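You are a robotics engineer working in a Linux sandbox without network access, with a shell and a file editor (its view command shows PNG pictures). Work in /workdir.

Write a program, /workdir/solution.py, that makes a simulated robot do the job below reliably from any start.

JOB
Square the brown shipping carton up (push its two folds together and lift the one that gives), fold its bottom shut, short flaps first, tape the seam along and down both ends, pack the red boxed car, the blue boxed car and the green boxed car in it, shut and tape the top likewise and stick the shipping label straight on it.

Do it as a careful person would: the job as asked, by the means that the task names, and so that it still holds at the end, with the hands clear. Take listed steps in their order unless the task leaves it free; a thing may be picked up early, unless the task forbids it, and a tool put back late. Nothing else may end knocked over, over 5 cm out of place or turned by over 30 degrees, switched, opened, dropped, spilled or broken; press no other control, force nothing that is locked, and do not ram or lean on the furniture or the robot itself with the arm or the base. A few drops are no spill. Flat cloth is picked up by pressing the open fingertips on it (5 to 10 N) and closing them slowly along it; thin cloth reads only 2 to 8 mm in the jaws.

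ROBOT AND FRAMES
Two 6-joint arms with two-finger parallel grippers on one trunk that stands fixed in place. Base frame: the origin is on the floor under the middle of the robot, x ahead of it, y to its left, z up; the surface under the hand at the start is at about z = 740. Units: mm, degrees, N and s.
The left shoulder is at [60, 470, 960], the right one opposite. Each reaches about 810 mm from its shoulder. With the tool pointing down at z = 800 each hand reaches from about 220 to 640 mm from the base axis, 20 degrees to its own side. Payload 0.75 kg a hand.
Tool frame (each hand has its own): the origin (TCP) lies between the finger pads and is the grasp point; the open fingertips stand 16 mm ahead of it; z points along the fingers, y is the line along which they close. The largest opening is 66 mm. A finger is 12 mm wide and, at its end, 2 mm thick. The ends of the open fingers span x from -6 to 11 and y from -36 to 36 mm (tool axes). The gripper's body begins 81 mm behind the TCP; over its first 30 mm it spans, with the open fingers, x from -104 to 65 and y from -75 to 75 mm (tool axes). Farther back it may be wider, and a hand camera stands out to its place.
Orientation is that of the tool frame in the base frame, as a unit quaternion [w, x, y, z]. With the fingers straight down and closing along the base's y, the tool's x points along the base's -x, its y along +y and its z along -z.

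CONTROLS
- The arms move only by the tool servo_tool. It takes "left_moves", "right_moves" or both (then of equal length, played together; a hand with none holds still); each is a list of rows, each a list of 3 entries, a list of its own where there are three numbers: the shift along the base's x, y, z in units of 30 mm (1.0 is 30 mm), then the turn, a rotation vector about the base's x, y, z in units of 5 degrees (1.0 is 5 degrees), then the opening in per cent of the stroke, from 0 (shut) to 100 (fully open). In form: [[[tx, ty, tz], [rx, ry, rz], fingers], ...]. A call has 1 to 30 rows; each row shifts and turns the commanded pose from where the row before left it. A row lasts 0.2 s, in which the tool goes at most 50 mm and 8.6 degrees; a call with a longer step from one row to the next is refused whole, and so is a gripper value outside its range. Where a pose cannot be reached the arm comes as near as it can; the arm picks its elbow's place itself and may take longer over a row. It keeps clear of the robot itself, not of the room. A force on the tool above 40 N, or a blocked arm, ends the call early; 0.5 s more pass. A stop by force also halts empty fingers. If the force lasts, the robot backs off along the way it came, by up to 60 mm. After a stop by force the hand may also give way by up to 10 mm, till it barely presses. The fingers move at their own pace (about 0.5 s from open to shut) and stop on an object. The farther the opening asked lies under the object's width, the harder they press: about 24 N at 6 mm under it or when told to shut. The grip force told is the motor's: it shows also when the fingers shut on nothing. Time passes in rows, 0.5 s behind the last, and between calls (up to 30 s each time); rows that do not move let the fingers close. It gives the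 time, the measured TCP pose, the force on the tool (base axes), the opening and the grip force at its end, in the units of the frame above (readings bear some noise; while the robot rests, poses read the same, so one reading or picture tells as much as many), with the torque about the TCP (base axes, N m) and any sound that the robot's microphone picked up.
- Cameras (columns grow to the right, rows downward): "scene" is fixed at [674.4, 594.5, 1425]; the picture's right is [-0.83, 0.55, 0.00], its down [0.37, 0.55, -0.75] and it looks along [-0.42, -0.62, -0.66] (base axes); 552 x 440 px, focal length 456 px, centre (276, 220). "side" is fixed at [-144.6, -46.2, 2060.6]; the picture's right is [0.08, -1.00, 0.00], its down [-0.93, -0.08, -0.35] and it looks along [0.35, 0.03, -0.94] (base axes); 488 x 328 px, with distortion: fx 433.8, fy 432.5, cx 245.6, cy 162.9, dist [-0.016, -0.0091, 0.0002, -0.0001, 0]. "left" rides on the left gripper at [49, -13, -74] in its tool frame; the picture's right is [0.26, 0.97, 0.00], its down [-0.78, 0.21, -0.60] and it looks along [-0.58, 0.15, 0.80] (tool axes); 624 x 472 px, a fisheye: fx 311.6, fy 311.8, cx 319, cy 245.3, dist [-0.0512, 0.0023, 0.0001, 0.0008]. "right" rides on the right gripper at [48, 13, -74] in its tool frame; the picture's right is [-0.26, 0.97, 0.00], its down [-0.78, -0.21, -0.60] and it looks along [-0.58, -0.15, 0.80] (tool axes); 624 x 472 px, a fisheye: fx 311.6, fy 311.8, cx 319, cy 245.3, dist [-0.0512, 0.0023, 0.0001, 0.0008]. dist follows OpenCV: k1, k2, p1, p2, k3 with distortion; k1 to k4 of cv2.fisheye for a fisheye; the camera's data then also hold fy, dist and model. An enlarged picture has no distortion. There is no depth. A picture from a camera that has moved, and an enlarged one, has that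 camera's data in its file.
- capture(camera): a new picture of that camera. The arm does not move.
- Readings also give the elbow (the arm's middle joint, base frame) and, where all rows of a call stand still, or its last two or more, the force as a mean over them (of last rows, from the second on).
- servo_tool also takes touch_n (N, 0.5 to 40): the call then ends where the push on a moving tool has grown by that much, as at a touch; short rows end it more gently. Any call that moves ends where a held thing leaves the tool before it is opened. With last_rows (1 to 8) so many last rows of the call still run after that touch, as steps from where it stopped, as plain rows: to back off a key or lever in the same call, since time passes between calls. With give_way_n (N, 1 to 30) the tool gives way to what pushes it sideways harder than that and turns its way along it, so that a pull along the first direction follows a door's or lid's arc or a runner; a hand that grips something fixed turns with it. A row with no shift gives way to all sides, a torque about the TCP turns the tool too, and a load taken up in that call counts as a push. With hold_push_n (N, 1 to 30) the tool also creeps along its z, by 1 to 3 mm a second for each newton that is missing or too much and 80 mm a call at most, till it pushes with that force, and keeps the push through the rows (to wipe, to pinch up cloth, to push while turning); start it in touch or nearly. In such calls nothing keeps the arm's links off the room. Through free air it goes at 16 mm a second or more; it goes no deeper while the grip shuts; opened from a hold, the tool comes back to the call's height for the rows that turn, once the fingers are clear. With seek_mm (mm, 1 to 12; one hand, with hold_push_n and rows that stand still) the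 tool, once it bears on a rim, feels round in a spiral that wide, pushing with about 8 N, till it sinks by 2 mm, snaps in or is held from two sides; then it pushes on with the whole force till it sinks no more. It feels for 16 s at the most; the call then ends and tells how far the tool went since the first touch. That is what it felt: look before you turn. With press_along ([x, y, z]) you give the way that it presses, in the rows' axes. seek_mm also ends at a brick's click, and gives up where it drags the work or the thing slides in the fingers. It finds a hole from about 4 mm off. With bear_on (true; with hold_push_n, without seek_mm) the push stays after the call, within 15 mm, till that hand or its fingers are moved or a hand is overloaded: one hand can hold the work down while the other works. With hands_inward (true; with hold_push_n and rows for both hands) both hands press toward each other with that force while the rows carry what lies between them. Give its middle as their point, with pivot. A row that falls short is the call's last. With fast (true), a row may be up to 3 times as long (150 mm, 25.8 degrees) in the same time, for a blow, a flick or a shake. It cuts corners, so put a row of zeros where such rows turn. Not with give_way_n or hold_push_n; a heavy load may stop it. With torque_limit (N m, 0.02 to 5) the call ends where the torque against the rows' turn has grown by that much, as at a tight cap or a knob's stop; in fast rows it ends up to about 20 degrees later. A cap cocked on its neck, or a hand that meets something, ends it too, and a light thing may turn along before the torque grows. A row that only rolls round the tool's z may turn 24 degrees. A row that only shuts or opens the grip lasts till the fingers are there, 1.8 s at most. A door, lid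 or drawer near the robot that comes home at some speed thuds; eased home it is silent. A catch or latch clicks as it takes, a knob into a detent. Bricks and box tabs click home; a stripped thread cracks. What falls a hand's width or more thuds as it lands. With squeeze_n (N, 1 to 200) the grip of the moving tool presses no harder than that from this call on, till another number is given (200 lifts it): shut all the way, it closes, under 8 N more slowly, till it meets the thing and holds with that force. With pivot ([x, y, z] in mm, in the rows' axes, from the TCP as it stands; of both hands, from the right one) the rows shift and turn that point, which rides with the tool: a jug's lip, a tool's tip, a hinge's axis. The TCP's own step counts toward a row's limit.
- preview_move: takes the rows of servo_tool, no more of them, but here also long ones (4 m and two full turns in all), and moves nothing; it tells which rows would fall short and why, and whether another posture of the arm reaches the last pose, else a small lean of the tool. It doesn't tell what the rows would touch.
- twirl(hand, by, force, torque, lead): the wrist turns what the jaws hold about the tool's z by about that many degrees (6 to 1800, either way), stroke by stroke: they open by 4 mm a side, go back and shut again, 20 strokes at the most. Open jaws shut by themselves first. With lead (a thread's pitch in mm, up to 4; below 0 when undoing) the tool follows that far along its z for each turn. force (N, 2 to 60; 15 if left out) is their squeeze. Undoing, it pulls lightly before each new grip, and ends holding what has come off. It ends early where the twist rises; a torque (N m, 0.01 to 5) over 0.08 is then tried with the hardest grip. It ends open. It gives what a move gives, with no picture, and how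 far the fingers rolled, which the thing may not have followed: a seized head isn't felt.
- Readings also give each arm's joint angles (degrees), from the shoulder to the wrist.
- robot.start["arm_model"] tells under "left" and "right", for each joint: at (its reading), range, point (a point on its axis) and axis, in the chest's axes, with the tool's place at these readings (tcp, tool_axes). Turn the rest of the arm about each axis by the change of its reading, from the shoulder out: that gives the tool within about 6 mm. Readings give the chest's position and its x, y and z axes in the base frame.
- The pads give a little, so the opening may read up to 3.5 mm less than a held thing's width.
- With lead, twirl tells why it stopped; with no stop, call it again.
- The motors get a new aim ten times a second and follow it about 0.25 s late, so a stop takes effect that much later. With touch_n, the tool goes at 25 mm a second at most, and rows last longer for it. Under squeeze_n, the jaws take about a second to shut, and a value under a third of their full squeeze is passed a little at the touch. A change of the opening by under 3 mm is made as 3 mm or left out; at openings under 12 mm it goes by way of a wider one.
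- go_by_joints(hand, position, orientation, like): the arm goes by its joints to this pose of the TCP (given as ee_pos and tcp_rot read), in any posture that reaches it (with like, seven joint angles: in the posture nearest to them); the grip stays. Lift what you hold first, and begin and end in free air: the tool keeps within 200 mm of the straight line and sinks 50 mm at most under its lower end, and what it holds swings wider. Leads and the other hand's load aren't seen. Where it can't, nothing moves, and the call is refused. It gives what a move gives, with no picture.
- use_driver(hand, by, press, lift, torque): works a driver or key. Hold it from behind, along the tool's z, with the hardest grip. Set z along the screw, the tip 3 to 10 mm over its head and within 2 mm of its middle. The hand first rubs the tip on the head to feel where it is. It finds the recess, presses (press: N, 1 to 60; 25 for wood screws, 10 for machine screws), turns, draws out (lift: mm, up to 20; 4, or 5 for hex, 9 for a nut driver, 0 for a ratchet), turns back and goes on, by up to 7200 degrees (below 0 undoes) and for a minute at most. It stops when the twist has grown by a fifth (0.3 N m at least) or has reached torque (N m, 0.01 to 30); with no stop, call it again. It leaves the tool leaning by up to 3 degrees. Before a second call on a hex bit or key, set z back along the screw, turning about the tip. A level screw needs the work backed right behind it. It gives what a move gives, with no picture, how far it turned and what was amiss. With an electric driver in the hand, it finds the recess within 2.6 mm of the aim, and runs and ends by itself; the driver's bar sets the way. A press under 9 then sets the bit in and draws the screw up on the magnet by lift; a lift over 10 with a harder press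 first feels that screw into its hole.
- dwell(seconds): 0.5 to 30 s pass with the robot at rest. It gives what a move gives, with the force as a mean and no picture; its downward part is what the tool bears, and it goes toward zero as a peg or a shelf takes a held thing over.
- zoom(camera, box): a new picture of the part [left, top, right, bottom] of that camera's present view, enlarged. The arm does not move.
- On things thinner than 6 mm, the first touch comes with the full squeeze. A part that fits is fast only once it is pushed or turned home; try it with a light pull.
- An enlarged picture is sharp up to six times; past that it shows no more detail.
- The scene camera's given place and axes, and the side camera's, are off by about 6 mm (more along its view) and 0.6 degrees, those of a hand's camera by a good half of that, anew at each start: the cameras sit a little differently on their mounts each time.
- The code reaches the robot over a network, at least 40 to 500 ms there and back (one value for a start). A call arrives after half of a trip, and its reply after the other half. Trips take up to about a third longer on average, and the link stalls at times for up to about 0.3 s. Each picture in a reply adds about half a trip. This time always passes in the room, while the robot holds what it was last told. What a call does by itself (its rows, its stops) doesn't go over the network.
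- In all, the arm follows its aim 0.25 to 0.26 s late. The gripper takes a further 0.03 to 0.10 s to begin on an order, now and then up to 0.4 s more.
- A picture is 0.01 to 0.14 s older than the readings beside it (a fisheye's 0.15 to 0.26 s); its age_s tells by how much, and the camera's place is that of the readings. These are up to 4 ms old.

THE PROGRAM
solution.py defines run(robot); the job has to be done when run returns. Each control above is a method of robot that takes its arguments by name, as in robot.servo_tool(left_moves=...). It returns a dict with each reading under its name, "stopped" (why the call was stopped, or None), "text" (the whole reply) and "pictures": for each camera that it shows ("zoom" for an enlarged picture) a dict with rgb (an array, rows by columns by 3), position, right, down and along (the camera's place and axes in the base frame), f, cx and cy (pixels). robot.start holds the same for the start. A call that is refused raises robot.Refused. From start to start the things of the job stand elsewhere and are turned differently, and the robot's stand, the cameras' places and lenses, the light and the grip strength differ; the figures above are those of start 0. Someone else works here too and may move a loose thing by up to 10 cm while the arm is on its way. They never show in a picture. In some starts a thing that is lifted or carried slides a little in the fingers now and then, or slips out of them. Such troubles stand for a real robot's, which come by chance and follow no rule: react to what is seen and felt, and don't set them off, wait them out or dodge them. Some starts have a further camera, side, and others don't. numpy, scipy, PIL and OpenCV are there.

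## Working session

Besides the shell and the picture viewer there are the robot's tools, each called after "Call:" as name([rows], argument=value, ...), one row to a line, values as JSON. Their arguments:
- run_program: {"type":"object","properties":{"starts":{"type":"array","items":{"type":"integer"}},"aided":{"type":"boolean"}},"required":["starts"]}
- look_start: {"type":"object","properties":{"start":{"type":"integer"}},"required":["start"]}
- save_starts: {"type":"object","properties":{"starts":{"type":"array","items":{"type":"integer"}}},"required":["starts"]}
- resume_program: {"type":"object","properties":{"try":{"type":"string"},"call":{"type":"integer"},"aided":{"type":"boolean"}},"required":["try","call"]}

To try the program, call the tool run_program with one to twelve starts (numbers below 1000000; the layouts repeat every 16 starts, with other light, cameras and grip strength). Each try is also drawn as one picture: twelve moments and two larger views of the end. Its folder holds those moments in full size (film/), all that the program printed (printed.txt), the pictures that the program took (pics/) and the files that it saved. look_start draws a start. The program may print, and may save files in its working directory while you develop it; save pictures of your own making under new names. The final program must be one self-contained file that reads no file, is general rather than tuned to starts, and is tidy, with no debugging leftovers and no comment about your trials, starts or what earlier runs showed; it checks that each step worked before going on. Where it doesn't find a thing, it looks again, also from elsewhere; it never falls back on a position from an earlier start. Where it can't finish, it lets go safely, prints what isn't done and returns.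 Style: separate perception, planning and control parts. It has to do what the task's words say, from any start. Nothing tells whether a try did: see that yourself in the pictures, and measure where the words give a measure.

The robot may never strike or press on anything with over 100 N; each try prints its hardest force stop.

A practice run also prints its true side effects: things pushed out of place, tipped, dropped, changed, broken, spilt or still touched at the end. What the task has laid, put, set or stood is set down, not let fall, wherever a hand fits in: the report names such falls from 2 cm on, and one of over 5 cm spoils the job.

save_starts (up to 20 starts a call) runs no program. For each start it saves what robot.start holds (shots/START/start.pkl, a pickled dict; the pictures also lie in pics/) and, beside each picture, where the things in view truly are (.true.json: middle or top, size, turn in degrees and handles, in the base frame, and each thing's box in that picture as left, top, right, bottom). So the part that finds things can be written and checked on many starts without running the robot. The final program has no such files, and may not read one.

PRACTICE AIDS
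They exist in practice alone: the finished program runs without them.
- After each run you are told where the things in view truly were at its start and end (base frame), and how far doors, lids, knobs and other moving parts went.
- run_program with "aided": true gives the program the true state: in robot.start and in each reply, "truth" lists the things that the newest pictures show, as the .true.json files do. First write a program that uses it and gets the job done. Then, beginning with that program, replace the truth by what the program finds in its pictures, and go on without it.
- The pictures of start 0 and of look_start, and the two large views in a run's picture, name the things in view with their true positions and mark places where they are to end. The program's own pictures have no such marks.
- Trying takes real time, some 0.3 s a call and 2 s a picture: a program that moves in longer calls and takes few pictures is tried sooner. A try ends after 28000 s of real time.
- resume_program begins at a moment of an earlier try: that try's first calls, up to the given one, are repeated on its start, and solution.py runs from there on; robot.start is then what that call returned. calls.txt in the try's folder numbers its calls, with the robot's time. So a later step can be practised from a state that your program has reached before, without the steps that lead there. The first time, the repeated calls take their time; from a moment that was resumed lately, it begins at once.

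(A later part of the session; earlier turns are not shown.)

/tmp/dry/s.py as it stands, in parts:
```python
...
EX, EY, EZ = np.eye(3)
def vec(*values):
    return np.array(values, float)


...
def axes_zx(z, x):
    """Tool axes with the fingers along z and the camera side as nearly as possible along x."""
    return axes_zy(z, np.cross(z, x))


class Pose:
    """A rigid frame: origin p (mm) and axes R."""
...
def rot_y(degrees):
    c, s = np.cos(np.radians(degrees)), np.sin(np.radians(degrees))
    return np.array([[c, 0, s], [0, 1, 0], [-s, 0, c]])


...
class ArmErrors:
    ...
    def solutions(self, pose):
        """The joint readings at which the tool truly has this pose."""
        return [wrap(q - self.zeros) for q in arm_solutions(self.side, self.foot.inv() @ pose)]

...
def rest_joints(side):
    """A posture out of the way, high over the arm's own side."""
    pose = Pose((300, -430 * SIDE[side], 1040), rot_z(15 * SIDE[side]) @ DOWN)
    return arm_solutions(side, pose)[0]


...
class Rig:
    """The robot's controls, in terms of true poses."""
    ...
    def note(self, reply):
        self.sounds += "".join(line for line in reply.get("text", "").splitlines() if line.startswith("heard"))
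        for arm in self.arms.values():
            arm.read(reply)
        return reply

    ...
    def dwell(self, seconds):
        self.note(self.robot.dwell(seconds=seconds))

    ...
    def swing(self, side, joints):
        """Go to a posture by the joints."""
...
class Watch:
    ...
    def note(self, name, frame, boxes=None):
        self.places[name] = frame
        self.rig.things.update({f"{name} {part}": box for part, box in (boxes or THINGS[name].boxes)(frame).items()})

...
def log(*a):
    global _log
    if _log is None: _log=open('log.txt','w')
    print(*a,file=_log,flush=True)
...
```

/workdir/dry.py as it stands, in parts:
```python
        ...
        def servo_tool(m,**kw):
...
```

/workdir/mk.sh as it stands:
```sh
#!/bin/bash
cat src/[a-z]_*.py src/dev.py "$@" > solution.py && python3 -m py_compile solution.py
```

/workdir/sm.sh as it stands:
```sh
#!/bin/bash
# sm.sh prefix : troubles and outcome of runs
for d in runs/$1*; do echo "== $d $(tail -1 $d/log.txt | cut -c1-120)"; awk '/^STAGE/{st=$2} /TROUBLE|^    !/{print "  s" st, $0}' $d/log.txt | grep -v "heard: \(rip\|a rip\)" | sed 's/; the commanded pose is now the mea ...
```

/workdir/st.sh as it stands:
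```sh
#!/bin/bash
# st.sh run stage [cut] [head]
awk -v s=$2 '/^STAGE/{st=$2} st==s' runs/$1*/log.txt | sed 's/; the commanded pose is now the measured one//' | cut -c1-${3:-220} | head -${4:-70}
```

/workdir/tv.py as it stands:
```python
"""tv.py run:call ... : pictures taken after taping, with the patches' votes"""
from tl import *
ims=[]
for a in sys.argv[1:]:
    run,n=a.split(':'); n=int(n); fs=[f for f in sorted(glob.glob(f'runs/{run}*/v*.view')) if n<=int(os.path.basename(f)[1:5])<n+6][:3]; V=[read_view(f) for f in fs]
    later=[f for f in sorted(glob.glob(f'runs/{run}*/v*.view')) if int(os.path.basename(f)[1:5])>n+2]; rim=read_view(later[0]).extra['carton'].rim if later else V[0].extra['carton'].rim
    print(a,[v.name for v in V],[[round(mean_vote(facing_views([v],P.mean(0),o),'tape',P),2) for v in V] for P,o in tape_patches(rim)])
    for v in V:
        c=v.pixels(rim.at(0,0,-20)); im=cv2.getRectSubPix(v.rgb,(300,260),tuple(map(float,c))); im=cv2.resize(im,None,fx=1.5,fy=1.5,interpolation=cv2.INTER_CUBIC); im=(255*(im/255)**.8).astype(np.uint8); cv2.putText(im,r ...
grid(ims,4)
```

Call:
run_program(starts=[60,62,65,50,51,52], aided=true)

```text
start 60: the program ran to its end; ended at 1591 s after 748 calls; force stops 1, the hardest at 40 N; side effects: none; picture: runs/115_start60/film.png
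truly, at the start (base frame, mm): brown shipping carton middle [374.0, -5.0, 742.0], turned -97.0 degrees; red boxed car middle [241.0, 247.0, 761.0], turned -84.0 degrees; brown shipping carton inside top [327.0, 0.0, 816.0], turned -97.0 degrees; blue boxed car middle [469.0, 177.0, 761.0], turned 89.0 degrees; green boxed car middle [442.0, 316.0, 761.0], turned 145.0 degrees; shipping label middle [527.0, -355.0, 815.0], turned -97.0 degrees; brown shipping carton back wall middle [357.0, -149.0, 751.0], turned to 178.0 degrees (shut 90.0, open 0.0); brown shipping carton back bottom flap middle [268.0, -139.0, 751.0], turned to 0.0 degrees (shut 90.0, open 0.0); brown shipping carton back top flap middle [447.0, -159.0, 751.0], turned to 0.0 degrees (shut 90.0, open 0.0); brown shipping carton left wall middle [377.0, 22.0, 748.0], turned to 2.0 degrees (shut 90.0, open 0.0); brown shipping carton front bottom flap middle [284.0, 5.0, 742.0], turned to 0.0 degrees (shut 90.0, open 0.0); brown shipping carton left bottom flap middle [292.0, 32.0, 748.0], turned to 0.0 degrees (shut 90.0, open 0.0); brown shipping carton front top flap middle [463.0, -15.0, 742.0], turned to 0.0 degrees (shut 90.0, open 0.0); brown shipping carton left top flap middle [463.0, 12.0, 748.0], turned to 0.0 degrees (shut 90.0, open 0.0); red tape gun middle [308.0, -381.0, 769.0], turned -66.0 degrees; carton leaflet middle [668.0, 9.0, 873.0], turned -92.0 degrees
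truly, at the end (base frame, mm): brown shipping carton middle [313.0, -111.0, 795.0], turned 151.0 degrees; red boxed car middle [411.0, -75.0, 769.0], turned 61.0 degrees; brown shipping carton inside top [349.0, -47.0, 748.0], turned 151.0 degrees; blue boxed car middle [286.0, -17.0, 769.0], turned 65.0 degrees; green boxed car middle [349.0, -49.0, 765.0], turned 61.0 degrees; shipping label middle [335.0, -71.0, 850.0], turned 62.0 degrees; red tape gun middle [338.0, -387.0, 769.0], turned -65.0 degrees; guide pillar middle [305.0, -645.0, 775.0], turned -90.0 degrees; cavity insert middle [385.0, -650.0, 753.0], turned 86.0 degrees; label feeder middle [553.0, -358.0, 777.0], turned -97.0 degrees; guide pillar middle [305.0, -705.0, 775.0], turned -90.0 degrees; cavity insert middle [460.0, -650.0, 753.0], turned -87.0 degrees; brown shipping carton front top flap middle [330.0, -79.0, 848.0], turned to 90.2 degrees (shut 90.0, open 0.0); brown shipping carton left top flap middle [405.0, -78.0, 844.0], turned to 89.9 degrees (shut 90.0, open 0.0); cavity insert middle [385.0, -725.0, 753.0], turned -90.0 degrees; brown shipping carton left wall middle [438.0, -96.0, 795.0], turned to 90.0 degrees (shut 90.0, open 0.0)
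truly, parts that move: brown shipping carton back wall turns from 90 (shut) to 0 (open) degrees: 178 at the start, 45 to 178 on the way, 90 at the end; brown shipping carton back bottom flap turns from 90 (shut) to 0 (open) degrees: 0 at the start, -1 to 90.3 on the way, 90 at the end; brown shipping carton back top flap turns from 90 (shut) to 0 (open) degrees: 0 at the start, -47.8 to 90.4 on the way, 90.2 at the end; brown shipping carton left wall turns from 90 (shut) to 0 (open) degrees: 2 at the start, 2 to 135 on the way, 90 at the end; brown shipping carton front bottom flap turns from 90 (shut) to 0 (open) degrees: 0 at the start, -0.2 to 90.3 on the way, 90 at the end; brown shipping carton left bottom flap turns from 90 (shut) to 0 (open) degrees: 0 at the start, -10.3 to 134.2 on the way, 89.7 at the end; brown shipping carton front top flap turns from 90 (shut) to 0 (open) degrees: 0 at the start, -45.6 to 90.3 on the way, 90.2 at the end; brown shipping carton left top flap turns from 90 (shut) to 0 (open) degrees: 0 at the start, 0 to 133.6 on the way, 89.9 at the end

start 62: the program ran to its end; ended at 1632 s after 752 calls; force stops 0; side effects: none; picture: runs/115_start62/film.png
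truly, at the start (base frame, mm): brown shipping carton middle [361.0, 111.0, 742.0], turned -101.0 degrees; red boxed car middle [266.0, 329.0, 761.0], turned -86.0 degrees; brown shipping carton inside top [315.0, 121.0, 816.0], turned -101.0 degrees; blue boxed car middle [458.0, 335.0, 761.0], turned -95.0 degrees; green boxed car middle [548.0, 107.0, 761.0], turned -98.0 degrees; shipping label middle [497.0, -310.0, 815.0], turned -62.0 degrees; brown shipping carton back wall middle [332.0, -31.0, 751.0], turned to 178.0 degrees (shut 90.0, open 0.0); brown shipping carton left wall middle [366.0, 138.0, 748.0], turned to 2.0 degrees (shut 90.0, open 0.0); brown shipping carton back bottom flap middle [244.0, -13.0, 751.0], turned to 0.0 degrees (shut 90.0, open 0.0); brown shipping carton left top flap middle [451.0, 121.0, 748.0], turned to 0.0 degrees (shut 90.0, open 0.0); brown shipping carton left bottom flap middle [282.0, 155.0, 748.0], turned to 0.0 degrees (shut 90.0, open 0.0); brown shipping carton back top flap middle [421.0, -48.0, 751.0], turned to 0.0 degrees (shut 90.0, open 0.0); brown shipping carton front top flap middle [449.0, 94.0, 742.0], turned to 0.0 degrees (shut 90.0, open 0.0); brown shipping carton front bottom flap middle [273.0, 129.0, 742.0], turned to 0.0 degrees (shut 90.0, open 0.0); red tape gun middle [309.0, -312.0, 769.0], turned -73.0 degrees; label feeder middle [520.0, -297.0, 777.0], turned -62.0 degrees
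truly, at the end (base frame, mm): brown shipping carton middle [337.0, -112.0, 795.0], turned 150.0 degrees; red boxed car middle [434.0, -81.0, 769.0], turned 55.0 degrees; brown shipping carton inside top [374.0, -47.0, 748.0], turned 150.0 degrees; blue boxed car middle [314.0, -14.0, 769.0], turned -115.0 degrees; green boxed car middle [376.0, -46.0, 765.0], turned -120.0 degrees; shipping label middle [359.0, -73.0, 850.0], turned 62.0 degrees; red tape gun middle [310.0, -315.0, 769.0], turned -81.0 degrees; guide pillar middle [305.0, -595.0, 775.0], turned -90.0 degrees; cavity insert middle [385.0, -600.0, 753.0], turned 86.0 degrees; guide pillar middle [305.0, -655.0, 775.0], turned -90.0 degrees; cavity insert middle [460.0, -600.0, 753.0], turned -87.0 degrees; label feeder middle [521.0, -297.0, 777.0], turned -62.0 degrees; cavity insert middle [385.0, -675.0, 753.0], turned -90.0 degrees; brown shipping carton front top flap middle [356.0, -80.0, 848.0], turned to 90.1 degrees (shut 90.0, open 0.0); cavity insert middle [460.0, -675.0, 753.0], turned 94.0 degrees; brown shipping carton left top flap middle [431.0, -80.0, 844.0], turned to 89.8 degrees (shut 90.0, open 0.0)
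truly, parts that move: brown shipping carton back wall turns from 90 (shut) to 0 (open) degrees: 178 at the start, 45 to 178 on the way, 90.1 at the end; brown shipping carton left wall turns from 90 (shut) to 0 (open) degrees: 2 at the start, 2 to 135 on the way, 89.9 at the end; brown shipping carton back bottom flap turns from 90 (shut) to 0 (open) degrees: 0 at the start, -1.4 to 90.3 on the way, 90 at the end; brown shipping carton left top flap turns from 90 (shut) to 0 (open) degrees: 0 at the start, 0 to 134.9 on the way, 89.8 at the end; brown shipping carton left bottom flap turns from 90 (shut) to 0 (open) degrees: 0 at the start, -10.3 to 134.1 on the way, 89.7 at the end; brown shipping carton back top flap turns from 90 (shut) to 0 (open) degrees: 0 at the start, -44.9 to 90.3 on the way, 90.1 at the end; brown shipping carton front top flap turns from 90 (shut) to 0 (open) degrees: 0 at the start, -45.4 to 90.3 on the way, 90.1 at the end; brown shipping carton front bottom flap turns from 90 (shut) to 0 (open) degrees: 0 at the start, 0 to 90.3 on the way, 90 at the end

start 65: the program ran to its end; ended at 1630 s after 774 calls; force stops 0; side effects: none; picture: runs/115_start65/film.png
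truly, at the start (base frame, mm): brown shipping carton middle [495.0, 66.0, 742.0], turned -103.0 degrees; red boxed car middle [405.0, 366.0, 761.0], turned -53.0 degrees; brown shipping carton inside top [449.0, 76.0, 816.0], turned -103.0 degrees; blue boxed car middle [659.0, 246.0, 761.0], turned -18.0 degrees; green boxed car middle [543.0, 374.0, 761.0], turned -80.0 degrees; shipping label middle [643.0, -376.0, 815.0], turned -59.0 degrees; brown shipping carton back bottom flap middle [375.0, -56.0, 751.0], turned to 0.0 degrees (shut 90.0, open 0.0); brown shipping carton back wall middle [463.0, -76.0, 751.0], turned to 178.0 degrees (shut 90.0, open 0.0); brown shipping carton front bottom flap middle [407.0, 86.0, 742.0], turned to 0.0 degrees (shut 90.0, open 0.0); brown shipping carton left bottom flap middle [417.0, 112.0, 748.0], turned to 0.0 degrees (shut 90.0, open 0.0); brown shipping carton left wall middle [501.0, 93.0, 748.0], turned to 2.0 degrees (shut 90.0, open 0.0); brown shipping carton back top flap middle [551.0, -95.0, 751.0], turned to 0.0 degrees (shut 90.0, open 0.0); brown shipping carton front top flap middle [583.0, 46.0, 742.0], turned to 0.0 degrees (shut 90.0, open 0.0); brown shipping carton left top flap middle [585.0, 74.0, 748.0], turned to 0.0 degrees (shut 90.0, open 0.0); red tape gun middle [402.0, -348.0, 769.0], turned -70.0 degrees
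truly, at the end (base frame, mm): brown shipping carton middle [345.0, -109.0, 795.0], turned 151.0 degrees; red boxed car middle [437.0, -77.0, 769.0], turned -124.0 degrees; brown shipping carton inside top [381.0, -44.0, 748.0], turned 151.0 degrees; blue boxed car middle [320.0, -10.0, 769.0], turned -116.0 degrees; green boxed car middle [378.0, -44.0, 765.0], turned -119.0 degrees; shipping label middle [363.0, -71.0, 850.0], turned 64.0 degrees; red tape gun middle [404.0, -344.0, 769.0], turned -70.0 degrees; guide pillar middle [405.0, -595.0, 775.0], turned -90.0 degrees; guide pillar middle [405.0, -655.0, 775.0], turned -90.0 degrees; cavity insert middle [485.0, -600.0, 753.0], turned 86.0 degrees; brown shipping carton front top flap middle [363.0, -76.0, 848.0], turned to 90.2 degrees (shut 90.0, open 0.0); cavity insert middle [485.0, -675.0, 753.0], turned -90.0 degrees; cavity insert middle [560.0, -600.0, 753.0], turned -87.0 degrees; brown shipping carton left top flap middle [438.0, -75.0, 844.0], turned to 89.9 degrees (shut 90.0, open 0.0); clamp bar middle [380.0, -755.0, 746.0], turned -3.0 degrees; brown shipping carton left wall middle [470.0, -92.0, 795.0], turned to 90.0 degrees (shut 90.0, open 0.0)
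truly, parts that move: brown shipping carton back bottom flap turns from 90 (shut) to 0 (open) degrees: 0 at the start, -1 to 90.3 on the way, 90 at the end; brown shipping carton back wall turns from 90 (shut) to 0 (open) degrees: 178 at the start, 45 to 178 on the way, 90 at the end; brown shipping carton front bottom flap turns from 90 (shut) to 0 (open) degrees: 0 at the start, 0 to 90.3 on the way, 90 at the end; brown shipping carton left bottom flap turns from 90 (shut) to 0 (open) degrees: 0 at the start, -10.1 to 134.7 on the way, 89.7 at the end; brown shipping carton left wall turns from 90 (shut) to 0 (open) degrees: 2 at the start, 2 to 135 on the way, 90 at the end; brown shipping carton back top flap turns from 90 (shut) to 0 (open) degrees: 0 at the start, -44.2 to 90.3 on the way, 90.2 at the end; brown shipping carton front top flap turns from 90 (shut) to 0 (open) degrees: 0 at the start, -43.7 to 90.3 on the way, 90.2 at the end; brown shipping carton left top flap turns from 90 (shut) to 0 (open) degrees: 0 at the start, 0 to 134.4 on the way, 89.9 at the end

start 50: the program ran to its end; ended at 1841 s after 825 calls; force stops 0; side effects: none; picture: runs/115_start50/film.png
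truly, at the start (base frame, mm): brown shipping carton middle [384.0, 182.0, 742.0], turned -58.0 degrees; red boxed car middle [266.0, 432.0, 761.0], turned 66.0 degrees; brown shipping carton inside top [344.0, 157.0, 816.0], turned -58.0 degrees; blue boxed car middle [566.0, 397.0, 761.0], turned 73.0 degrees; green boxed car middle [435.0, 401.0, 761.0], turned 145.0 degrees; shipping label middle [587.0, -175.0, 815.0], turned -87.0 degrees; brown shipping carton back bottom flap middle [383.0, 11.0, 751.0], turned to 0.0 degrees (shut 90.0, open 0.0); brown shipping carton front bottom flap middle [308.0, 134.0, 742.0], turned to 0.0 degrees (shut 90.0, open 0.0); brown shipping carton left bottom flap middle [296.0, 160.0, 748.0], turned to 0.0 degrees (shut 90.0, open 0.0); brown shipping carton back wall middle [460.0, 58.0, 751.0], turned to 178.0 degrees (shut 90.0, open 0.0); brown shipping carton left wall middle [370.0, 205.0, 748.0], turned to 2.0 degrees (shut 90.0, open 0.0); red tape gun middle [339.0, -209.0, 769.0], turned -68.0 degrees; brown shipping carton left top flap middle [443.0, 250.0, 748.0], turned to 0.0 degrees (shut 90.0, open 0.0); brown shipping carton back top flap middle [537.0, 105.0, 751.0], turned to 0.0 degrees (shut 90.0, open 0.0); brown shipping carton front top flap middle [461.0, 229.0, 742.0], turned to 0.0 degrees (shut 90.0, open 0.0); label feeder middle [612.0, -174.0, 777.0], turned -87.0 degrees
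truly, at the end (base frame, mm): brown shipping carton middle [261.0, 18.0, 795.0], turned 128.0 degrees; red boxed car middle [362.0, 11.0, 769.0], turned 32.0 degrees; brown shipping carton inside top [320.0, 63.0, 748.0], turned 128.0 degrees; blue boxed car middle [275.0, 114.0, 769.0], turned -136.0 degrees; green boxed car middle [316.0, 60.0, 765.0], turned 37.0 degrees; shipping label middle [292.0, 44.0, 850.0], turned 38.0 degrees; guide pillar middle [305.0, -495.0, 775.0], turned -90.0 degrees; guide pillar middle [305.0, -555.0, 775.0], turned -90.0 degrees; cavity insert middle [385.0, -500.0, 753.0], turned 86.0 degrees; cavity insert middle [385.0, -575.0, 753.0], turned -90.0 degrees; red tape gun middle [334.0, -219.0, 769.0], turned -68.0 degrees; cavity insert middle [460.0, -500.0, 753.0], turned -87.0 degrees; cavity insert middle [460.0, -575.0, 753.0], turned 94.0 degrees; clamp bar middle [280.0, -655.0, 746.0], turned -3.0 degrees; brown shipping carton right top flap middle [280.0, 114.0, 844.0], turned to 89.8 degrees (shut 90.0, open 0.0); brown shipping carton right wall middle [258.0, 144.0, 795.0], turned to 89.9 degrees (shut 90.0, open 0.0)
truly, parts that move: brown shipping carton back bottom flap turns from 90 (shut) to 0 (open) degrees: 0 at the start, -1.9 to 90.3 on the way, 90 at the end; brown shipping carton front bottom flap turns from 90 (shut) to 0 (open) degrees: 0 at the start, 0 to 90.3 on the way, 90 at the end; brown shipping carton left bottom flap turns from 90 (shut) to 0 (open) degrees: 0 at the start, -12.5 to 134.2 on the way, 89.7 at the end; brown shipping carton back wall turns from 90 (shut) to 0 (open) degrees: 178 at the start, 45 to 178 on the way, 90.1 at the end; brown shipping carton left wall turns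 from 90 (shut) to 0 (open) degrees: 2 at the start, 2 to 135 on the way, 89.9 at the end; brown shipping carton left top flap turns from 90 (shut) to 0 (open) degrees: 0 at the start, 0 to 132.9 on the way, 89.8 at the end; brown shipping carton back top flap turns from 90 (shut) to 0 (open) degrees: 0 at the start, -48.2 to 90.3 on the way, 90.1 at the end; brown shipping carton front top flap turns from 90 (shut) to 0 (open) degrees: 0 at the start, -44.3 to 90.3 on the way, 90.1 at the end

start 51: the program ran to its end; ended at 1726 s after 737 calls; force stops 0; side effects: none; picture: runs/115_start51/film.png
truly, at the start (base frame, mm): red boxed car middle [436.0, 219.0, 761.0], turned -98.0 degrees; brown shipping carton inside top [392.0, 34.0, 816.0], turned -105.0 degrees; blue boxed car middle [334.0, 365.0, 761.0], turned 173.0 degrees; green boxed car middle [546.0, 235.0, 761.0], turned -79.0 degrees; shipping label middle [598.0, -407.0, 815.0], turned -60.0 degrees; brown shipping carton back bottom flap middle [313.0, -95.0, 751.0], turned to 0.0 degrees (shut 90.0, open 0.0); brown shipping carton right bottom flap middle [309.0, -122.0, 744.0], turned to -0.0 degrees (shut 90.0, open 0.0); brown shipping carton front bottom flap middle [351.0, 45.0, 742.0], turned to 0.0 degrees (shut 90.0, open 0.0); brown shipping carton back wall middle [399.0, -119.0, 751.0], turned to 178.0 degrees (shut 90.0, open 0.0); brown shipping carton left bottom flap middle [362.0, 71.0, 748.0], turned to 0.0 degrees (shut 90.0, open 0.0); brown shipping carton right wall middle [392.0, -145.0, 744.0], turned to 2.0 degrees (shut 90.0, open 0.0); brown shipping carton left wall middle [445.0, 48.0, 748.0], turned to 2.0 degrees (shut 90.0, open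 0.0); brown shipping carton back top flap middle [486.0, -143.0, 751.0], turned to 0.0 degrees (shut 90.0, open 0.0); brown shipping carton right top flap middle [475.0, -168.0, 744.0], turned to -0.0 degrees (shut 90.0, open 0.0); brown shipping carton front top flap middle [525.0, -3.0, 742.0], turned to 0.0 degrees (shut 90.0, open 0.0); brown shipping carton left top flap middle [528.0, 25.0, 748.0], turned to 0.0 degrees (shut 90.0, open 0.0)
truly, at the end (base frame, mm): brown shipping carton middle [333.0, -110.0, 795.0], turned 151.0 degrees; red boxed car middle [310.0, -12.0, 769.0], turned 55.0 degrees; brown shipping carton inside top [369.0, -45.0, 748.0], turned 151.0 degrees; blue boxed car middle [430.0, -73.0, 769.0], turned -113.0 degrees; green boxed car middle [370.0, -44.0, 765.0], turned 61.0 degrees; shipping label middle [355.0, -74.0, 850.0], turned 62.0 degrees; red tape gun middle [397.0, -401.0, 769.0], turned -74.0 degrees; guide pillar middle [355.0, -645.0, 775.0], turned -90.0 degrees; guide pillar middle [355.0, -705.0, 775.0], turned -90.0 degrees; cavity insert middle [435.0, -650.0, 753.0], turned 86.0 degrees; brown shipping carton front top flap middle [351.0, -78.0, 848.0], turned to 90.1 degrees (shut 90.0, open 0.0); cavity insert middle [510.0, -650.0, 753.0], turned -87.0 degrees; label feeder middle [620.0, -394.0, 777.0], turned -59.0 degrees; brown shipping carton left top flap middle [426.0, -77.0, 844.0], turned to 89.8 degrees (shut 90.0, open 0.0); cavity insert middle [435.0, -725.0, 753.0], turned -90.0 degrees; brown shipping carton left wall middle [458.0, -95.0, 795.0], turned to 90.0 degrees (shut 90.0, open 0.0)
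truly, parts that move: brown shipping carton back bottom flap turns from 90 (shut) to 0 (open) degrees: 0 at the start, -1.7 to 90.3 on the way, 90 at the end; brown shipping carton right bottom flap turns from 90 (shut) to 0 (open) degrees: -0 at the start, -12.1 to 134.6 on the way, 89.7 at the end; brown shipping carton front bottom flap turns from 90 (shut) to 0 (open) degrees: 0 at the start, 0 to 90.3 on the way, 90 at the end; brown shipping carton back wall turns from 90 (shut) to 0 (open) degrees: 178 at the start, 45 to 178 on the way, 90 at the end; brown shipping carton left bottom flap turns from 90 (shut) to 0 (open) degrees: 0 at the start, -12.1 to 134 on the way, 89.7 at the end; brown shipping carton right wall turns from 90 (shut) to 0 (open) degrees: 2 at the start, 2 to 135 on the way, 90 at the end; brown shipping carton left wall turns from 90 (shut) to 0 (open) degrees: 2 at the start, 2 to 135 on the way, 90 at the end; brown shipping carton back top flap turns from 90 (shut) to 0 (open) degrees: 0 at the start, -46.9 to 90.4 on the way, 90.1 at the end

start 52: the program ran to its end; ended at 1792 s after 824 calls; force stops 1, the hardest at 40 N; side effects: none; picture: runs/115_start52/film.png
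truly, at the start (base frame, mm): brown shipping carton middle [396.0, 104.0, 742.0], turned -105.0 degrees; red boxed car middle [308.0, 383.0, 761.0], turned -74.0 degrees; brown shipping carton inside top [351.0, 116.0, 816.0], turned -105.0 degrees; blue boxed car middle [395.0, 399.0, 761.0], turned -92.0 degrees; green boxed car middle [531.0, 328.0, 761.0], turned -60.0 degrees; shipping label middle [584.0, -281.0, 815.0], turned -66.0 degrees; brown shipping carton back wall middle [358.0, -36.0, 751.0], turned to 178.0 degrees (shut 90.0, open 0.0); brown shipping carton back bottom flap middle [271.0, -12.0, 751.0], turned to 0.0 degrees (shut 90.0, open 0.0); brown shipping carton back top flap middle [445.0, -60.0, 751.0], turned to 0.0 degrees (shut 90.0, open 0.0); brown shipping carton left wall middle [404.0, 130.0, 748.0], turned to 2.0 degrees (shut 90.0, open 0.0); brown shipping carton front bottom flap middle [309.0, 127.0, 742.0], turned to 0.0 degrees (shut 90.0, open 0.0); brown shipping carton front top flap middle [483.0, 80.0, 742.0], turned to 0.0 degrees (shut 90.0, open 0.0); brown shipping carton left bottom flap middle [321.0, 153.0, 748.0], turned to 0.0 degrees (shut 90.0, open 0.0); brown shipping carton left top flap middle [487.0, 107.0, 748.0], turned to 0.0 degrees (shut 90.0, open 0.0); red tape gun middle [405.0, -314.0, 769.0], turned -72.0 degrees; label feeder middle [608.0, -270.0, 777.0], turned -66.0 degrees
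truly, at the end (base frame, mm): brown shipping carton middle [343.0, -94.0, 795.0], turned 149.0 degrees; red boxed car middle [433.0, -62.0, 769.0], turned 59.0 degrees; brown shipping carton inside top [380.0, -30.0, 748.0], turned 149.0 degrees; blue boxed car middle [319.0, 6.0, 769.0], turned -121.0 degrees; green boxed car middle [376.0, -32.0, 767.0], turned -121.0 degrees; shipping label middle [364.0, -53.0, 850.0], turned 61.0 degrees; guide pillar middle [355.0, -545.0, 775.0], turned -90.0 degrees; red tape gun middle [403.0, -310.0, 769.0], turned -71.0 degrees; guide pillar middle [355.0, -605.0, 775.0], turned -90.0 degrees; cavity insert middle [435.0, -550.0, 753.0], turned 86.0 degrees; cavity insert middle [435.0, -625.0, 753.0], turned -90.0 degrees; cavity insert middle [510.0, -550.0, 753.0], turned -87.0 degrees; clamp bar middle [330.0, -705.0, 746.0], turned -3.0 degrees; cavity insert middle [510.0, -625.0, 753.0], turned 94.0 degrees; brown shipping carton front top flap middle [361.0, -62.0, 848.0], turned to 90.2 degrees (shut 90.0, open 0.0); brown shipping carton left top flap middle [436.0, -63.0, 844.0], turned to 89.9 degrees (shut 90.0, open 0.0)
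truly, parts that move: brown shipping carton back wall turns from 90 (shut) to 0 (open) degrees: 178 at the start, 45 to 178 on the way, 90.2 at the end; brown shipping carton back bottom flap turns from 90 (shut) to 0 (open) degrees: 0 at the start, -1.9 to 90.3 on the way, 90 at the end; brown shipping carton back top flap turns from 90 (shut) to 0 (open) degrees: 0 at the start, -45.4 to 90.3 on the way, 90.1 at the end; brown shipping carton left wall turns from 90 (shut) to 0 (open) degrees: 2 at the start, 2 to 135 on the way, 89.8 at the end; brown shipping carton front bottom flap turns from 90 (shut) to 0 (open) degrees: 0 at the start, -1 to 90.3 on the way, 90 at the end; brown shipping carton front top flap turns from 90 (shut) to 0 (open) degrees: 0 at the start, -44.4 to 90.3 on the way, 90.2 at the end; brown shipping carton left bottom flap turns from 90 (shut) to 0 (open) degrees: 0 at the start, -9.5 to 136.2 on the way, 89.7 at the end; brown shipping carton left top flap turns from 90 (shut) to 0 (open) degrees: 0 at the start, 0 to 133.7 on the way, 89.9 at the end
```

```bash
cd /workdir; ./sm.sh 115 200 12 | grep -v "heard: snap'"
```

```text
== runs/115_start50 END call 825 clock 1841.0 cpu 255
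  s8     ! 461 servo_tool stopped in row 5 (left hand): the held thing left the tool []
  s8   TROUBLE 461 stopped in row 5 (left hand): the held thing left the tool @ pack:2624 pack_car:2669 take_car:2639 lift:2187 perf:2900 perform:1695
== runs/115_start51 END call 737 clock 1726.2 cpu 247
== runs/115_start52 END call 824 clock 1792.0 cpu 289
  s2     ! 163 servo_tool  ["left hand out of reach, approached as far as the arm can: row 1 (row 1: the arm can't take that pose from this posture; short by 0.0 mm and 3.0 degrees)"]
  s12     ! 645 servo_tool stopped in row 3 (right hand): the force on the tool passed its limit at 40 N (the readings are from after the stop) []
  s12   TROUBLE 645 stopped in row 3 (right hand): the force on the tool passed its limit at 40 N (the readings are from after the stop) @ tape:2497 run_tape:2565 roll:2556 perf:2900 perform:1695
== runs/115_start60 END call 748 clock 1590.7 cpu 236
  s5     ! 233 servo_tool stopped in row 1 (right hand): the force on the tool passed its limit at 40 N (the readings are from after the stop) []
  s5   TROUBLE 233 the gun's handle is not between the fingers @ <module>:74 run:2983 tape:2495 attempt:2095 take_gun:2520
== runs/115_start62 END call 752 clock 1631.7 cpu 232
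  s12     ! 642 servo_tool  ['heard: snap, rip']
== runs/115_start65 END call 774 clock 1630.3 cpu 225
```

```bash
cd /workdir && mkdir -p old/v115 && cp src/*.py old/v115/ && ./st.sh 115_start60 5 200 14; ./st.sh 115_start52 12 200 26; ./st.sh 115_start62 12 200 200 | grep -v "heard: rip'\|rip, rip'\]" | sed -n '8,19p;28,36p'
```

```text
STAGE 5 taping the bottom call 222 clock 525.9 cpu 107
  fit stayed tape 0224r (289,-392,740)-65 d [ 1.5  1.6 -0. ] a0.79 err(-1,-1,0) 1 tilt0
   do reach_for 2174 #225 (-2,0,0)
   do reach_for 2176 #229 (-1,1,-3)
    ! 233 servo_tool stopped in row 1 (right hand): the force on the tool passed its limit at 40 N (the readings are from after the stop) []
   grip right 0 38.6 0.1N
  TROUBLE 233 the gun's handle is not between the fingers @ <module>:74 run:2983 tape:2495 attempt:2095 take_gun:2520
   grip right 63.6 62.7 0.1N
  fit stayed tape 0239r (295,-389,740)-67 d [ 5.9  2.8 -1.3] a0.78 err(-1,-1,0) 1 tilt0
   do reach_for 2174 #240 (-1,-1,0)
   do reach_for 2176 #244 (-2,-1,-3)
   grip right 0 34.2 33.4N
   do lift 2187 #249 (-2,-2,2)
  fit carton_stayed card 0253l (352,-57,920)-33 d [ 2.4 -3.2  1.1] a0.83 
STAGE 12 taping the top call 621 clock 1360.8 cpu 218
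  fit stayed tape 0623r (402,-334,740)-29 d [1.9 0.9 0.5] a0.69 err(6,0,0) 1 tilt0
   do reach_for 2174 #624 (2,-1,1)
   do reach_for 2176 #628 (2,1,1)
   grip right 0 21.8 32.4N
   do lift 2187 #631 (2,2,4)
  fit carton_stayed card 0636l (378,-32,848)-32 d [ 2.4 -1.8  0.2] a0.84 
   do run_tape 2551 #637 (-1,-3,0)
  chose best_slopes [115 27] 11
  fit in_hand tape 0643l,0644r (572,-128,947)162 d [ 4.3  3.1 -4.9  0.3] a0.62 err(31,13,-16) 1 tilt85
  chose best_slopes [115 27] 12
    ! 645 servo_tool stopped in row 3 (right hand): the force on the tool passed its limit at 40 N (the readings are from after the stop) []
  TROUBLE 645 stopped in row 3 (right hand): the force on the tool passed its limit at 40 N (the readings are from after the stop) @ tape:2497 run_tape:2565 roll:2556 perf:2900 perform:1695
   do roll 2556 #645 (0,0,0)
   do set_down 2197 #655 (7,0,-10)
   do set_down 2197 #656 (9,-1,-10)
   do set_down 2205 #658 (-1,-5,-15)
  carton 0661l,0663r (384,-37,848)-31 d (9,-7,0) (80,90,80,55) skew1 a0.75 | bbf=90 btf=52.6 fbf=90 ftf=53 lbf=89.7 ltf=87.2 lw=89.8 rbf=89.7 rtf=87.1 err(2,1) 0
  fit stayed tape 0666r (400,-334,740)-25 d [-8.3  0.7  5. ] a0.73 err(6,0,0) 2 tilt0
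  fit find tape 0668r (400,-335,740)-25 d [-7.7  0.2  4.7] a0.82 err(6,0,0) 1 tilt0
  fit stayed tape 0670r (400,-334,740)-25 d [-0.8  1.2  0.1] a0.73 err(5,1,0) 1 tilt0
   do reach_for 2174 #671 (0,1,1)
   do reach_for 2176 #673 (1,-2,2)
   grip right 0 21.8 32.6N
   do lift 2187 #676 (3,1,5)
  fit carton_stayed card 0680l (382,-38,848)-31 d [-1.9 -1.  -0.1] a0.76 
   do run_tape 2551 #598 (1,-3,-1)
  chose best_slopes [115 27] 12
  fit in_hand tape 0604l,0605r (581,-147,951)157 d [ 0.8  2.7 -2.8  2.2] a0.65 err(33,12,-13) -1 tilt87
  chose best_slopes [115 27] 12
   do roll 2556 #607 (-2,-1,4) (-2,-1,0)
   do roll 2556 #609 (0,0,4) (11,-13,1)
   do roll 2556 #611 (12,-12,2) (12,-13,-3)
   do roll 2556 #613 (4,-9,-3) (3,-4,3)
  fit in_hand tape 0614r (552,-126,964)148 d [0.1 3.  0.6 0.7] a0.64 err(32,6,-10) -5 tilt89
   do roll 2556 #620 (4,-6,0) (6,-7,1) (9,-9,0) (4,-9,-2) (0,-4,-2) (0,-3,-2)
   do run_tape 2574 #621 (-1,2,1)
   do roll 2556 #627 (2,-3,-1) (3,2,3)
   do run_tape 2583 #646 (-1,0,0)
  heard True
   do set_down 2197 #650 (1,1,0)
   do set_down 2205 #652 (1,0,2)
  carton 0654l,0656r (374,-50,848)-30 d (-2,6,0) (80,90,80,91) skew-0 a0.74 | bbf=90 btf=90.3 fbf=90 ftf=90.1 lbf=89.7 ltf=90 lw=89.9 rbf=89.7 rtf=90 err(1,1) 1
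  vote taped tape 0654l,0656r 0.75
  vote taped tape 0658l 0.95
  vote taped tape 0661r 0.95
```

```bash
cd /workdir && grep -h "stopped in row" runs/11*/log.txt | cut -c1-260 | sed 's/^ *//' | grep -v TROUBLE | head -12; cat > /tmp/pb.py <<'EOF'
def probe(robot):
    rig=Rig(robot); arm=rig.right
    rig.swing('right',rest_joints('right'))
    def wiggle():
        for d in ((0,0,1),(0,0,-1),(0,1,0),(0,-1,0)):
            rig.note(robot.servo_tool(right_moves=[[list(np.array(d)*.5),[0,0,0],100]]*3+[[[0,0,0],[0,0,0],100]]*2))
        return arm.reading
    for target,d in ((vec(400,-200,900),(0,0,-1)),(vec(560,-130,900),(0,0,-1)),(vec(400,-200,900),(0,1,0)),(vec(330,-330,900),(0,0,1))):
        P=Pose(target,axes_zx(rot_y(-20)@-EZ,EX)); q=[x for x in arm.errors.solutions(P) if x[4]>0][0]
        rig.swing('right',q); base=wiggle(); off=base.p-arm.sent.p
        r=rig.note(robot.servo_tool(right_moves=[[list(np.array(d)*.15),[0,0,0],100]]*5+[[list(np.array(d)*-.15),[0,0,0],100]]*8,touch_n=0.5))
        a=arm.reading; rig.dwell(2); b=arm.reading; c=wiggle()
        log('rest-cmd',off,'| stop:',r['stopped'],'\n  at stop-cmd0',a.p-arm.sent.p,'dwell',b.p-a.p,'after wiggle - reading at stop',c.p-a.p,'=> cmd - reading',c.p-off-a.p)
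EOF
./mk.sh <(cat /tmp/pb.py; echo "def run(robot): probe(robot)")
```

```text
! 491 servo_tool stopped in row 5 (left hand): the held thing left the tool; the commanded pose is now the measured one []
! 461 servo_tool stopped in row 5 (left hand): the held thing left the tool; the commanded pose is now the measured one []
! 645 servo_tool stopped in row 3 (right hand): the force on the tool passed its limit at 40 N (the readings are from after the stop); the commanded pose is now the measured one []
! 233 servo_tool stopped in row 1 (right hand): the force on the tool passed its limit at 40 N (the readings are from after the stop); the commanded pose is now the measured one []
```

Call:
resume_program(try="115_start52", call=2)

```text
start 52: the program ran to its end; ended at 81 s after 45 calls; force stops 0; side effects: none; picture: runs/116_start52/film.png
truly, at the start (base frame, mm): brown shipping carton middle [396.0, 104.0, 742.0], turned -105.0 degrees; red boxed car middle [308.0, 383.0, 761.0], turned -74.0 degrees; brown shipping carton inside top [351.0, 116.0, 816.0], turned -105.0 degrees; blue boxed car middle [395.0, 399.0, 761.0], turned -92.0 degrees; green boxed car middle [531.0, 328.0, 761.0], turned -60.0 degrees; shipping label middle [584.0, -281.0, 815.0], turned -66.0 degrees; brown shipping carton back wall middle [358.0, -36.0, 751.0], turned to 178.0 degrees (shut 90.0, open 0.0); brown shipping carton back bottom flap middle [271.0, -12.0, 751.0], turned to 0.0 degrees (shut 90.0, open 0.0); brown shipping carton back top flap middle [445.0, -60.0, 751.0], turned to 0.0 degrees (shut 90.0, open 0.0); brown shipping carton left wall middle [404.0, 130.0, 748.0], turned to 2.0 degrees (shut 90.0, open 0.0); brown shipping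 carton front bottom flap middle [309.0, 127.0, 742.0], turned to 0.0 degrees (shut 90.0, open 0.0); brown shipping carton front top flap middle [483.0, 80.0, 742.0], turned to 0.0 degrees (shut 90.0, open 0.0); brown shipping carton left bottom flap middle [321.0, 153.0, 748.0], turned to 0.0 degrees (shut 90.0, open 0.0); brown shipping carton left top flap middle [487.0, 107.0, 748.0], turned to 0.0 degrees (shut 90.0, open 0.0); red tape gun middle [405.0, -314.0, 769.0], turned -72.0 degrees; label feeder middle [608.0, -270.0, 777.0], turned -66.0 degrees
truly, at the end (base frame, mm): brown shipping carton middle [396.0, 104.0, 742.0], turned -105.0 degrees; red boxed car middle [308.0, 383.0, 761.0], turned -74.0 degrees; brown shipping carton inside top [351.0, 116.0, 816.0], turned -105.0 degrees; blue boxed car middle [395.0, 399.0, 761.0], turned -92.0 degrees; green boxed car middle [531.0, 328.0, 761.0], turned -60.0 degrees; shipping label middle [584.0, -281.0, 815.0], turned -66.0 degrees; red tape gun middle [405.0, -314.0, 769.0], turned -72.0 degrees; guide pillar middle [355.0, -545.0, 775.0], turned -90.0 degrees; cavity insert middle [435.0, -550.0, 753.0], turned 86.0 degrees; guide pillar middle [355.0, -605.0, 775.0], turned -90.0 degrees; brown shipping carton right top flap middle [434.0, -86.0, 744.0], turned to -0.0 degrees (shut 90.0, open 0.0); cavity insert middle [510.0, -550.0, 753.0], turned -87.0 degrees; brown shipping carton right wall middle [351.0, -63.0, 744.0], turned to 2.0 degrees (shut 90.0, open 0.0); label feeder middle [608.0, -270.0, 777.0], turned -66.0 degrees; brown shipping carton back top flap middle [445.0, -60.0, 751.0], turned to 0.0 degrees (shut 90.0, open 0.0); brown shipping carton back wall middle [358.0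, -36.0, 751.0], turned to 178.0 degrees (shut 90.0, open 0.0)
truly, parts that move: brown shipping carton back wall turns from 90 (shut) to 0 (open) degrees: 178 at the start, 178 to 178 on the way, 178 at the end; brown shipping carton back bottom flap turns from 90 (shut) to 0 (open) degrees: 0 at the start, 0 to 0 on the way, 0 at the end; brown shipping carton back top flap turns from 90 (shut) to 0 (open) degrees: 0 at the start, 0 to 0 on the way, 0 at the end; brown shipping carton left wall turns from 90 (shut) to 0 (open) degrees: 2 at the start, 2 to 2 on the way, 2 at the end; brown shipping carton front bottom flap turns from 90 (shut) to 0 (open) degrees: 0 at the start, 0 to 0 on the way, 0 at the end; brown shipping carton front top flap turns from 90 (shut) to 0 (open) degrees: 0 at the start, 0 to 0 on the way, 0 at the end; brown shipping carton left bottom flap turns from 90 (shut) to 0 (open) degrees: 0 at the start, 0 to 0 on the way, 0 at the end; brown shipping carton left top flap turns from 90 (shut) to 0 (open) degrees: 0 at the start, 0 to 0 on the way, 0 at the end
```

```bash
cd /workdir && cat runs/116*/log.txt
```

```text
rest-cmd [ -1.7  -1.1 -11.1] | stop: stopped in row 2 (right hand): the force on the tool changed by as much as was asked; the commanded pose now lies on the row's line, as far along as the tool got 
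  at stop-cmd0 [ -1.9  -0.4 -12.8] dwell [-0.3 -0.4 -0.2] after wiggle - reading at stop [-0.3 -1.9 -4.4] => cmd - reading [ 1.4 -0.8  6.7]
rest-cmd [ -2.3  -2.7 -23.7] | stop: stopped in row 3 (right hand): the force on the tool changed by as much as was asked; the commanded pose now lies on the row's line, as far along as the tool got 
  at stop-cmd0 [ -2.4  -2.9 -25.4] dwell [-0.1  0.5 -5.5] after wiggle - reading at stop [-0.4 -1.1 -9.4] => cmd - reading [ 1.9  1.6 14.3]
rest-cmd [ -1.4  -0.8 -12.2] | stop: stopped in row 2 (right hand): the force on the tool changed by as much as was asked; the commanded pose now lies on the row's line, as far along as the tool got 
  at stop-cmd0 [ -2.   -0.1 -12.1] dwell [0. 0. 0.] after wiggle - reading at stop [-0.7  1.  -6.4] => cmd - reading [0.7 1.8 5.8]
rest-cmd [-1.2  0.3 -7.8] | stop: stopped in row 2 (right hand): the force on the tool changed by as much as was asked; the commanded pose now lies on the row's line, as far along as the tool got 
  at stop-cmd0 [-0.8  0.7 -5.6] dwell [-0.4 -0.3 -0.5] after wiggle - reading at stop [-2.1 -1.3 -2.6] => cmd - reading [-0.9 -1.6  5.2]
```

```bash
cd /workdir && ./st.sh 115_start62 12 200 200 | sed -n '30,48p'; python3 tv.py 115_start62:654 115_start52:726 2>&1 | cut -c1-200; grep -n "vote taped" runs/115_start52/log.txt
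```

```text
    ! 634 servo_tool  ['heard: rip']
   do roll 2556 #637 (3,2,4) (6,0,4) (11,-3,9) (10,-3,11) (10,-2,10)
    ! 639 servo_tool  ['heard: rip']
   do roll 2556 #639 (4,0,10) (-6,6,5)
    ! 641 servo_tool  ['heard: rip']
   do roll 2556 #641 (-9,4,3) (-9,5,3)
    ! 642 servo_tool  ['heard: snap, rip']
    ! 644 servo_tool  ['heard: snap']
   do roll 2556 #645 (5,-2,8) (3,-2,6) (1,1,8) (3,-1,6)
   do run_tape 2583 #646 (-1,0,0)
  heard True
   do set_down 2197 #650 (1,1,0)
   do set_down 2205 #652 (1,0,2)
  carton 0654l,0656r (374,-50,848)-30 d (-2,6,0) (80,90,80,91) skew-0 a0.74 | bbf=90 btf=90.3 fbf=90 ftf=90.1 lbf=89.7 ltf=90 lw=89.9 rbf=89.7 rtf=90 err(1,1) 1
  vote taped tape 0654l,0656r 0.75
  vote taped tape 0658l 0.95
  vote taped tape 0661r 0.95
115_start62:654 ['v0654left', 'v0656right', 'v0658left'] [[0.44, 0.98, 0.0], [0.0, 0.0, 0.95], [0.0, 0.0, 0.0]]
115_start52:726 [] [[], [], []]
132:  vote taped tape 0342l,0344r 0.62
133:  vote taped tape 0346l 0.95
134:  vote taped tape 0348r 0.95
289:  vote taped tape 0739l,0741r 0.69
290:  vote taped tape 0743l 0.95
291:  vote taped tape 0745r 0.95
```

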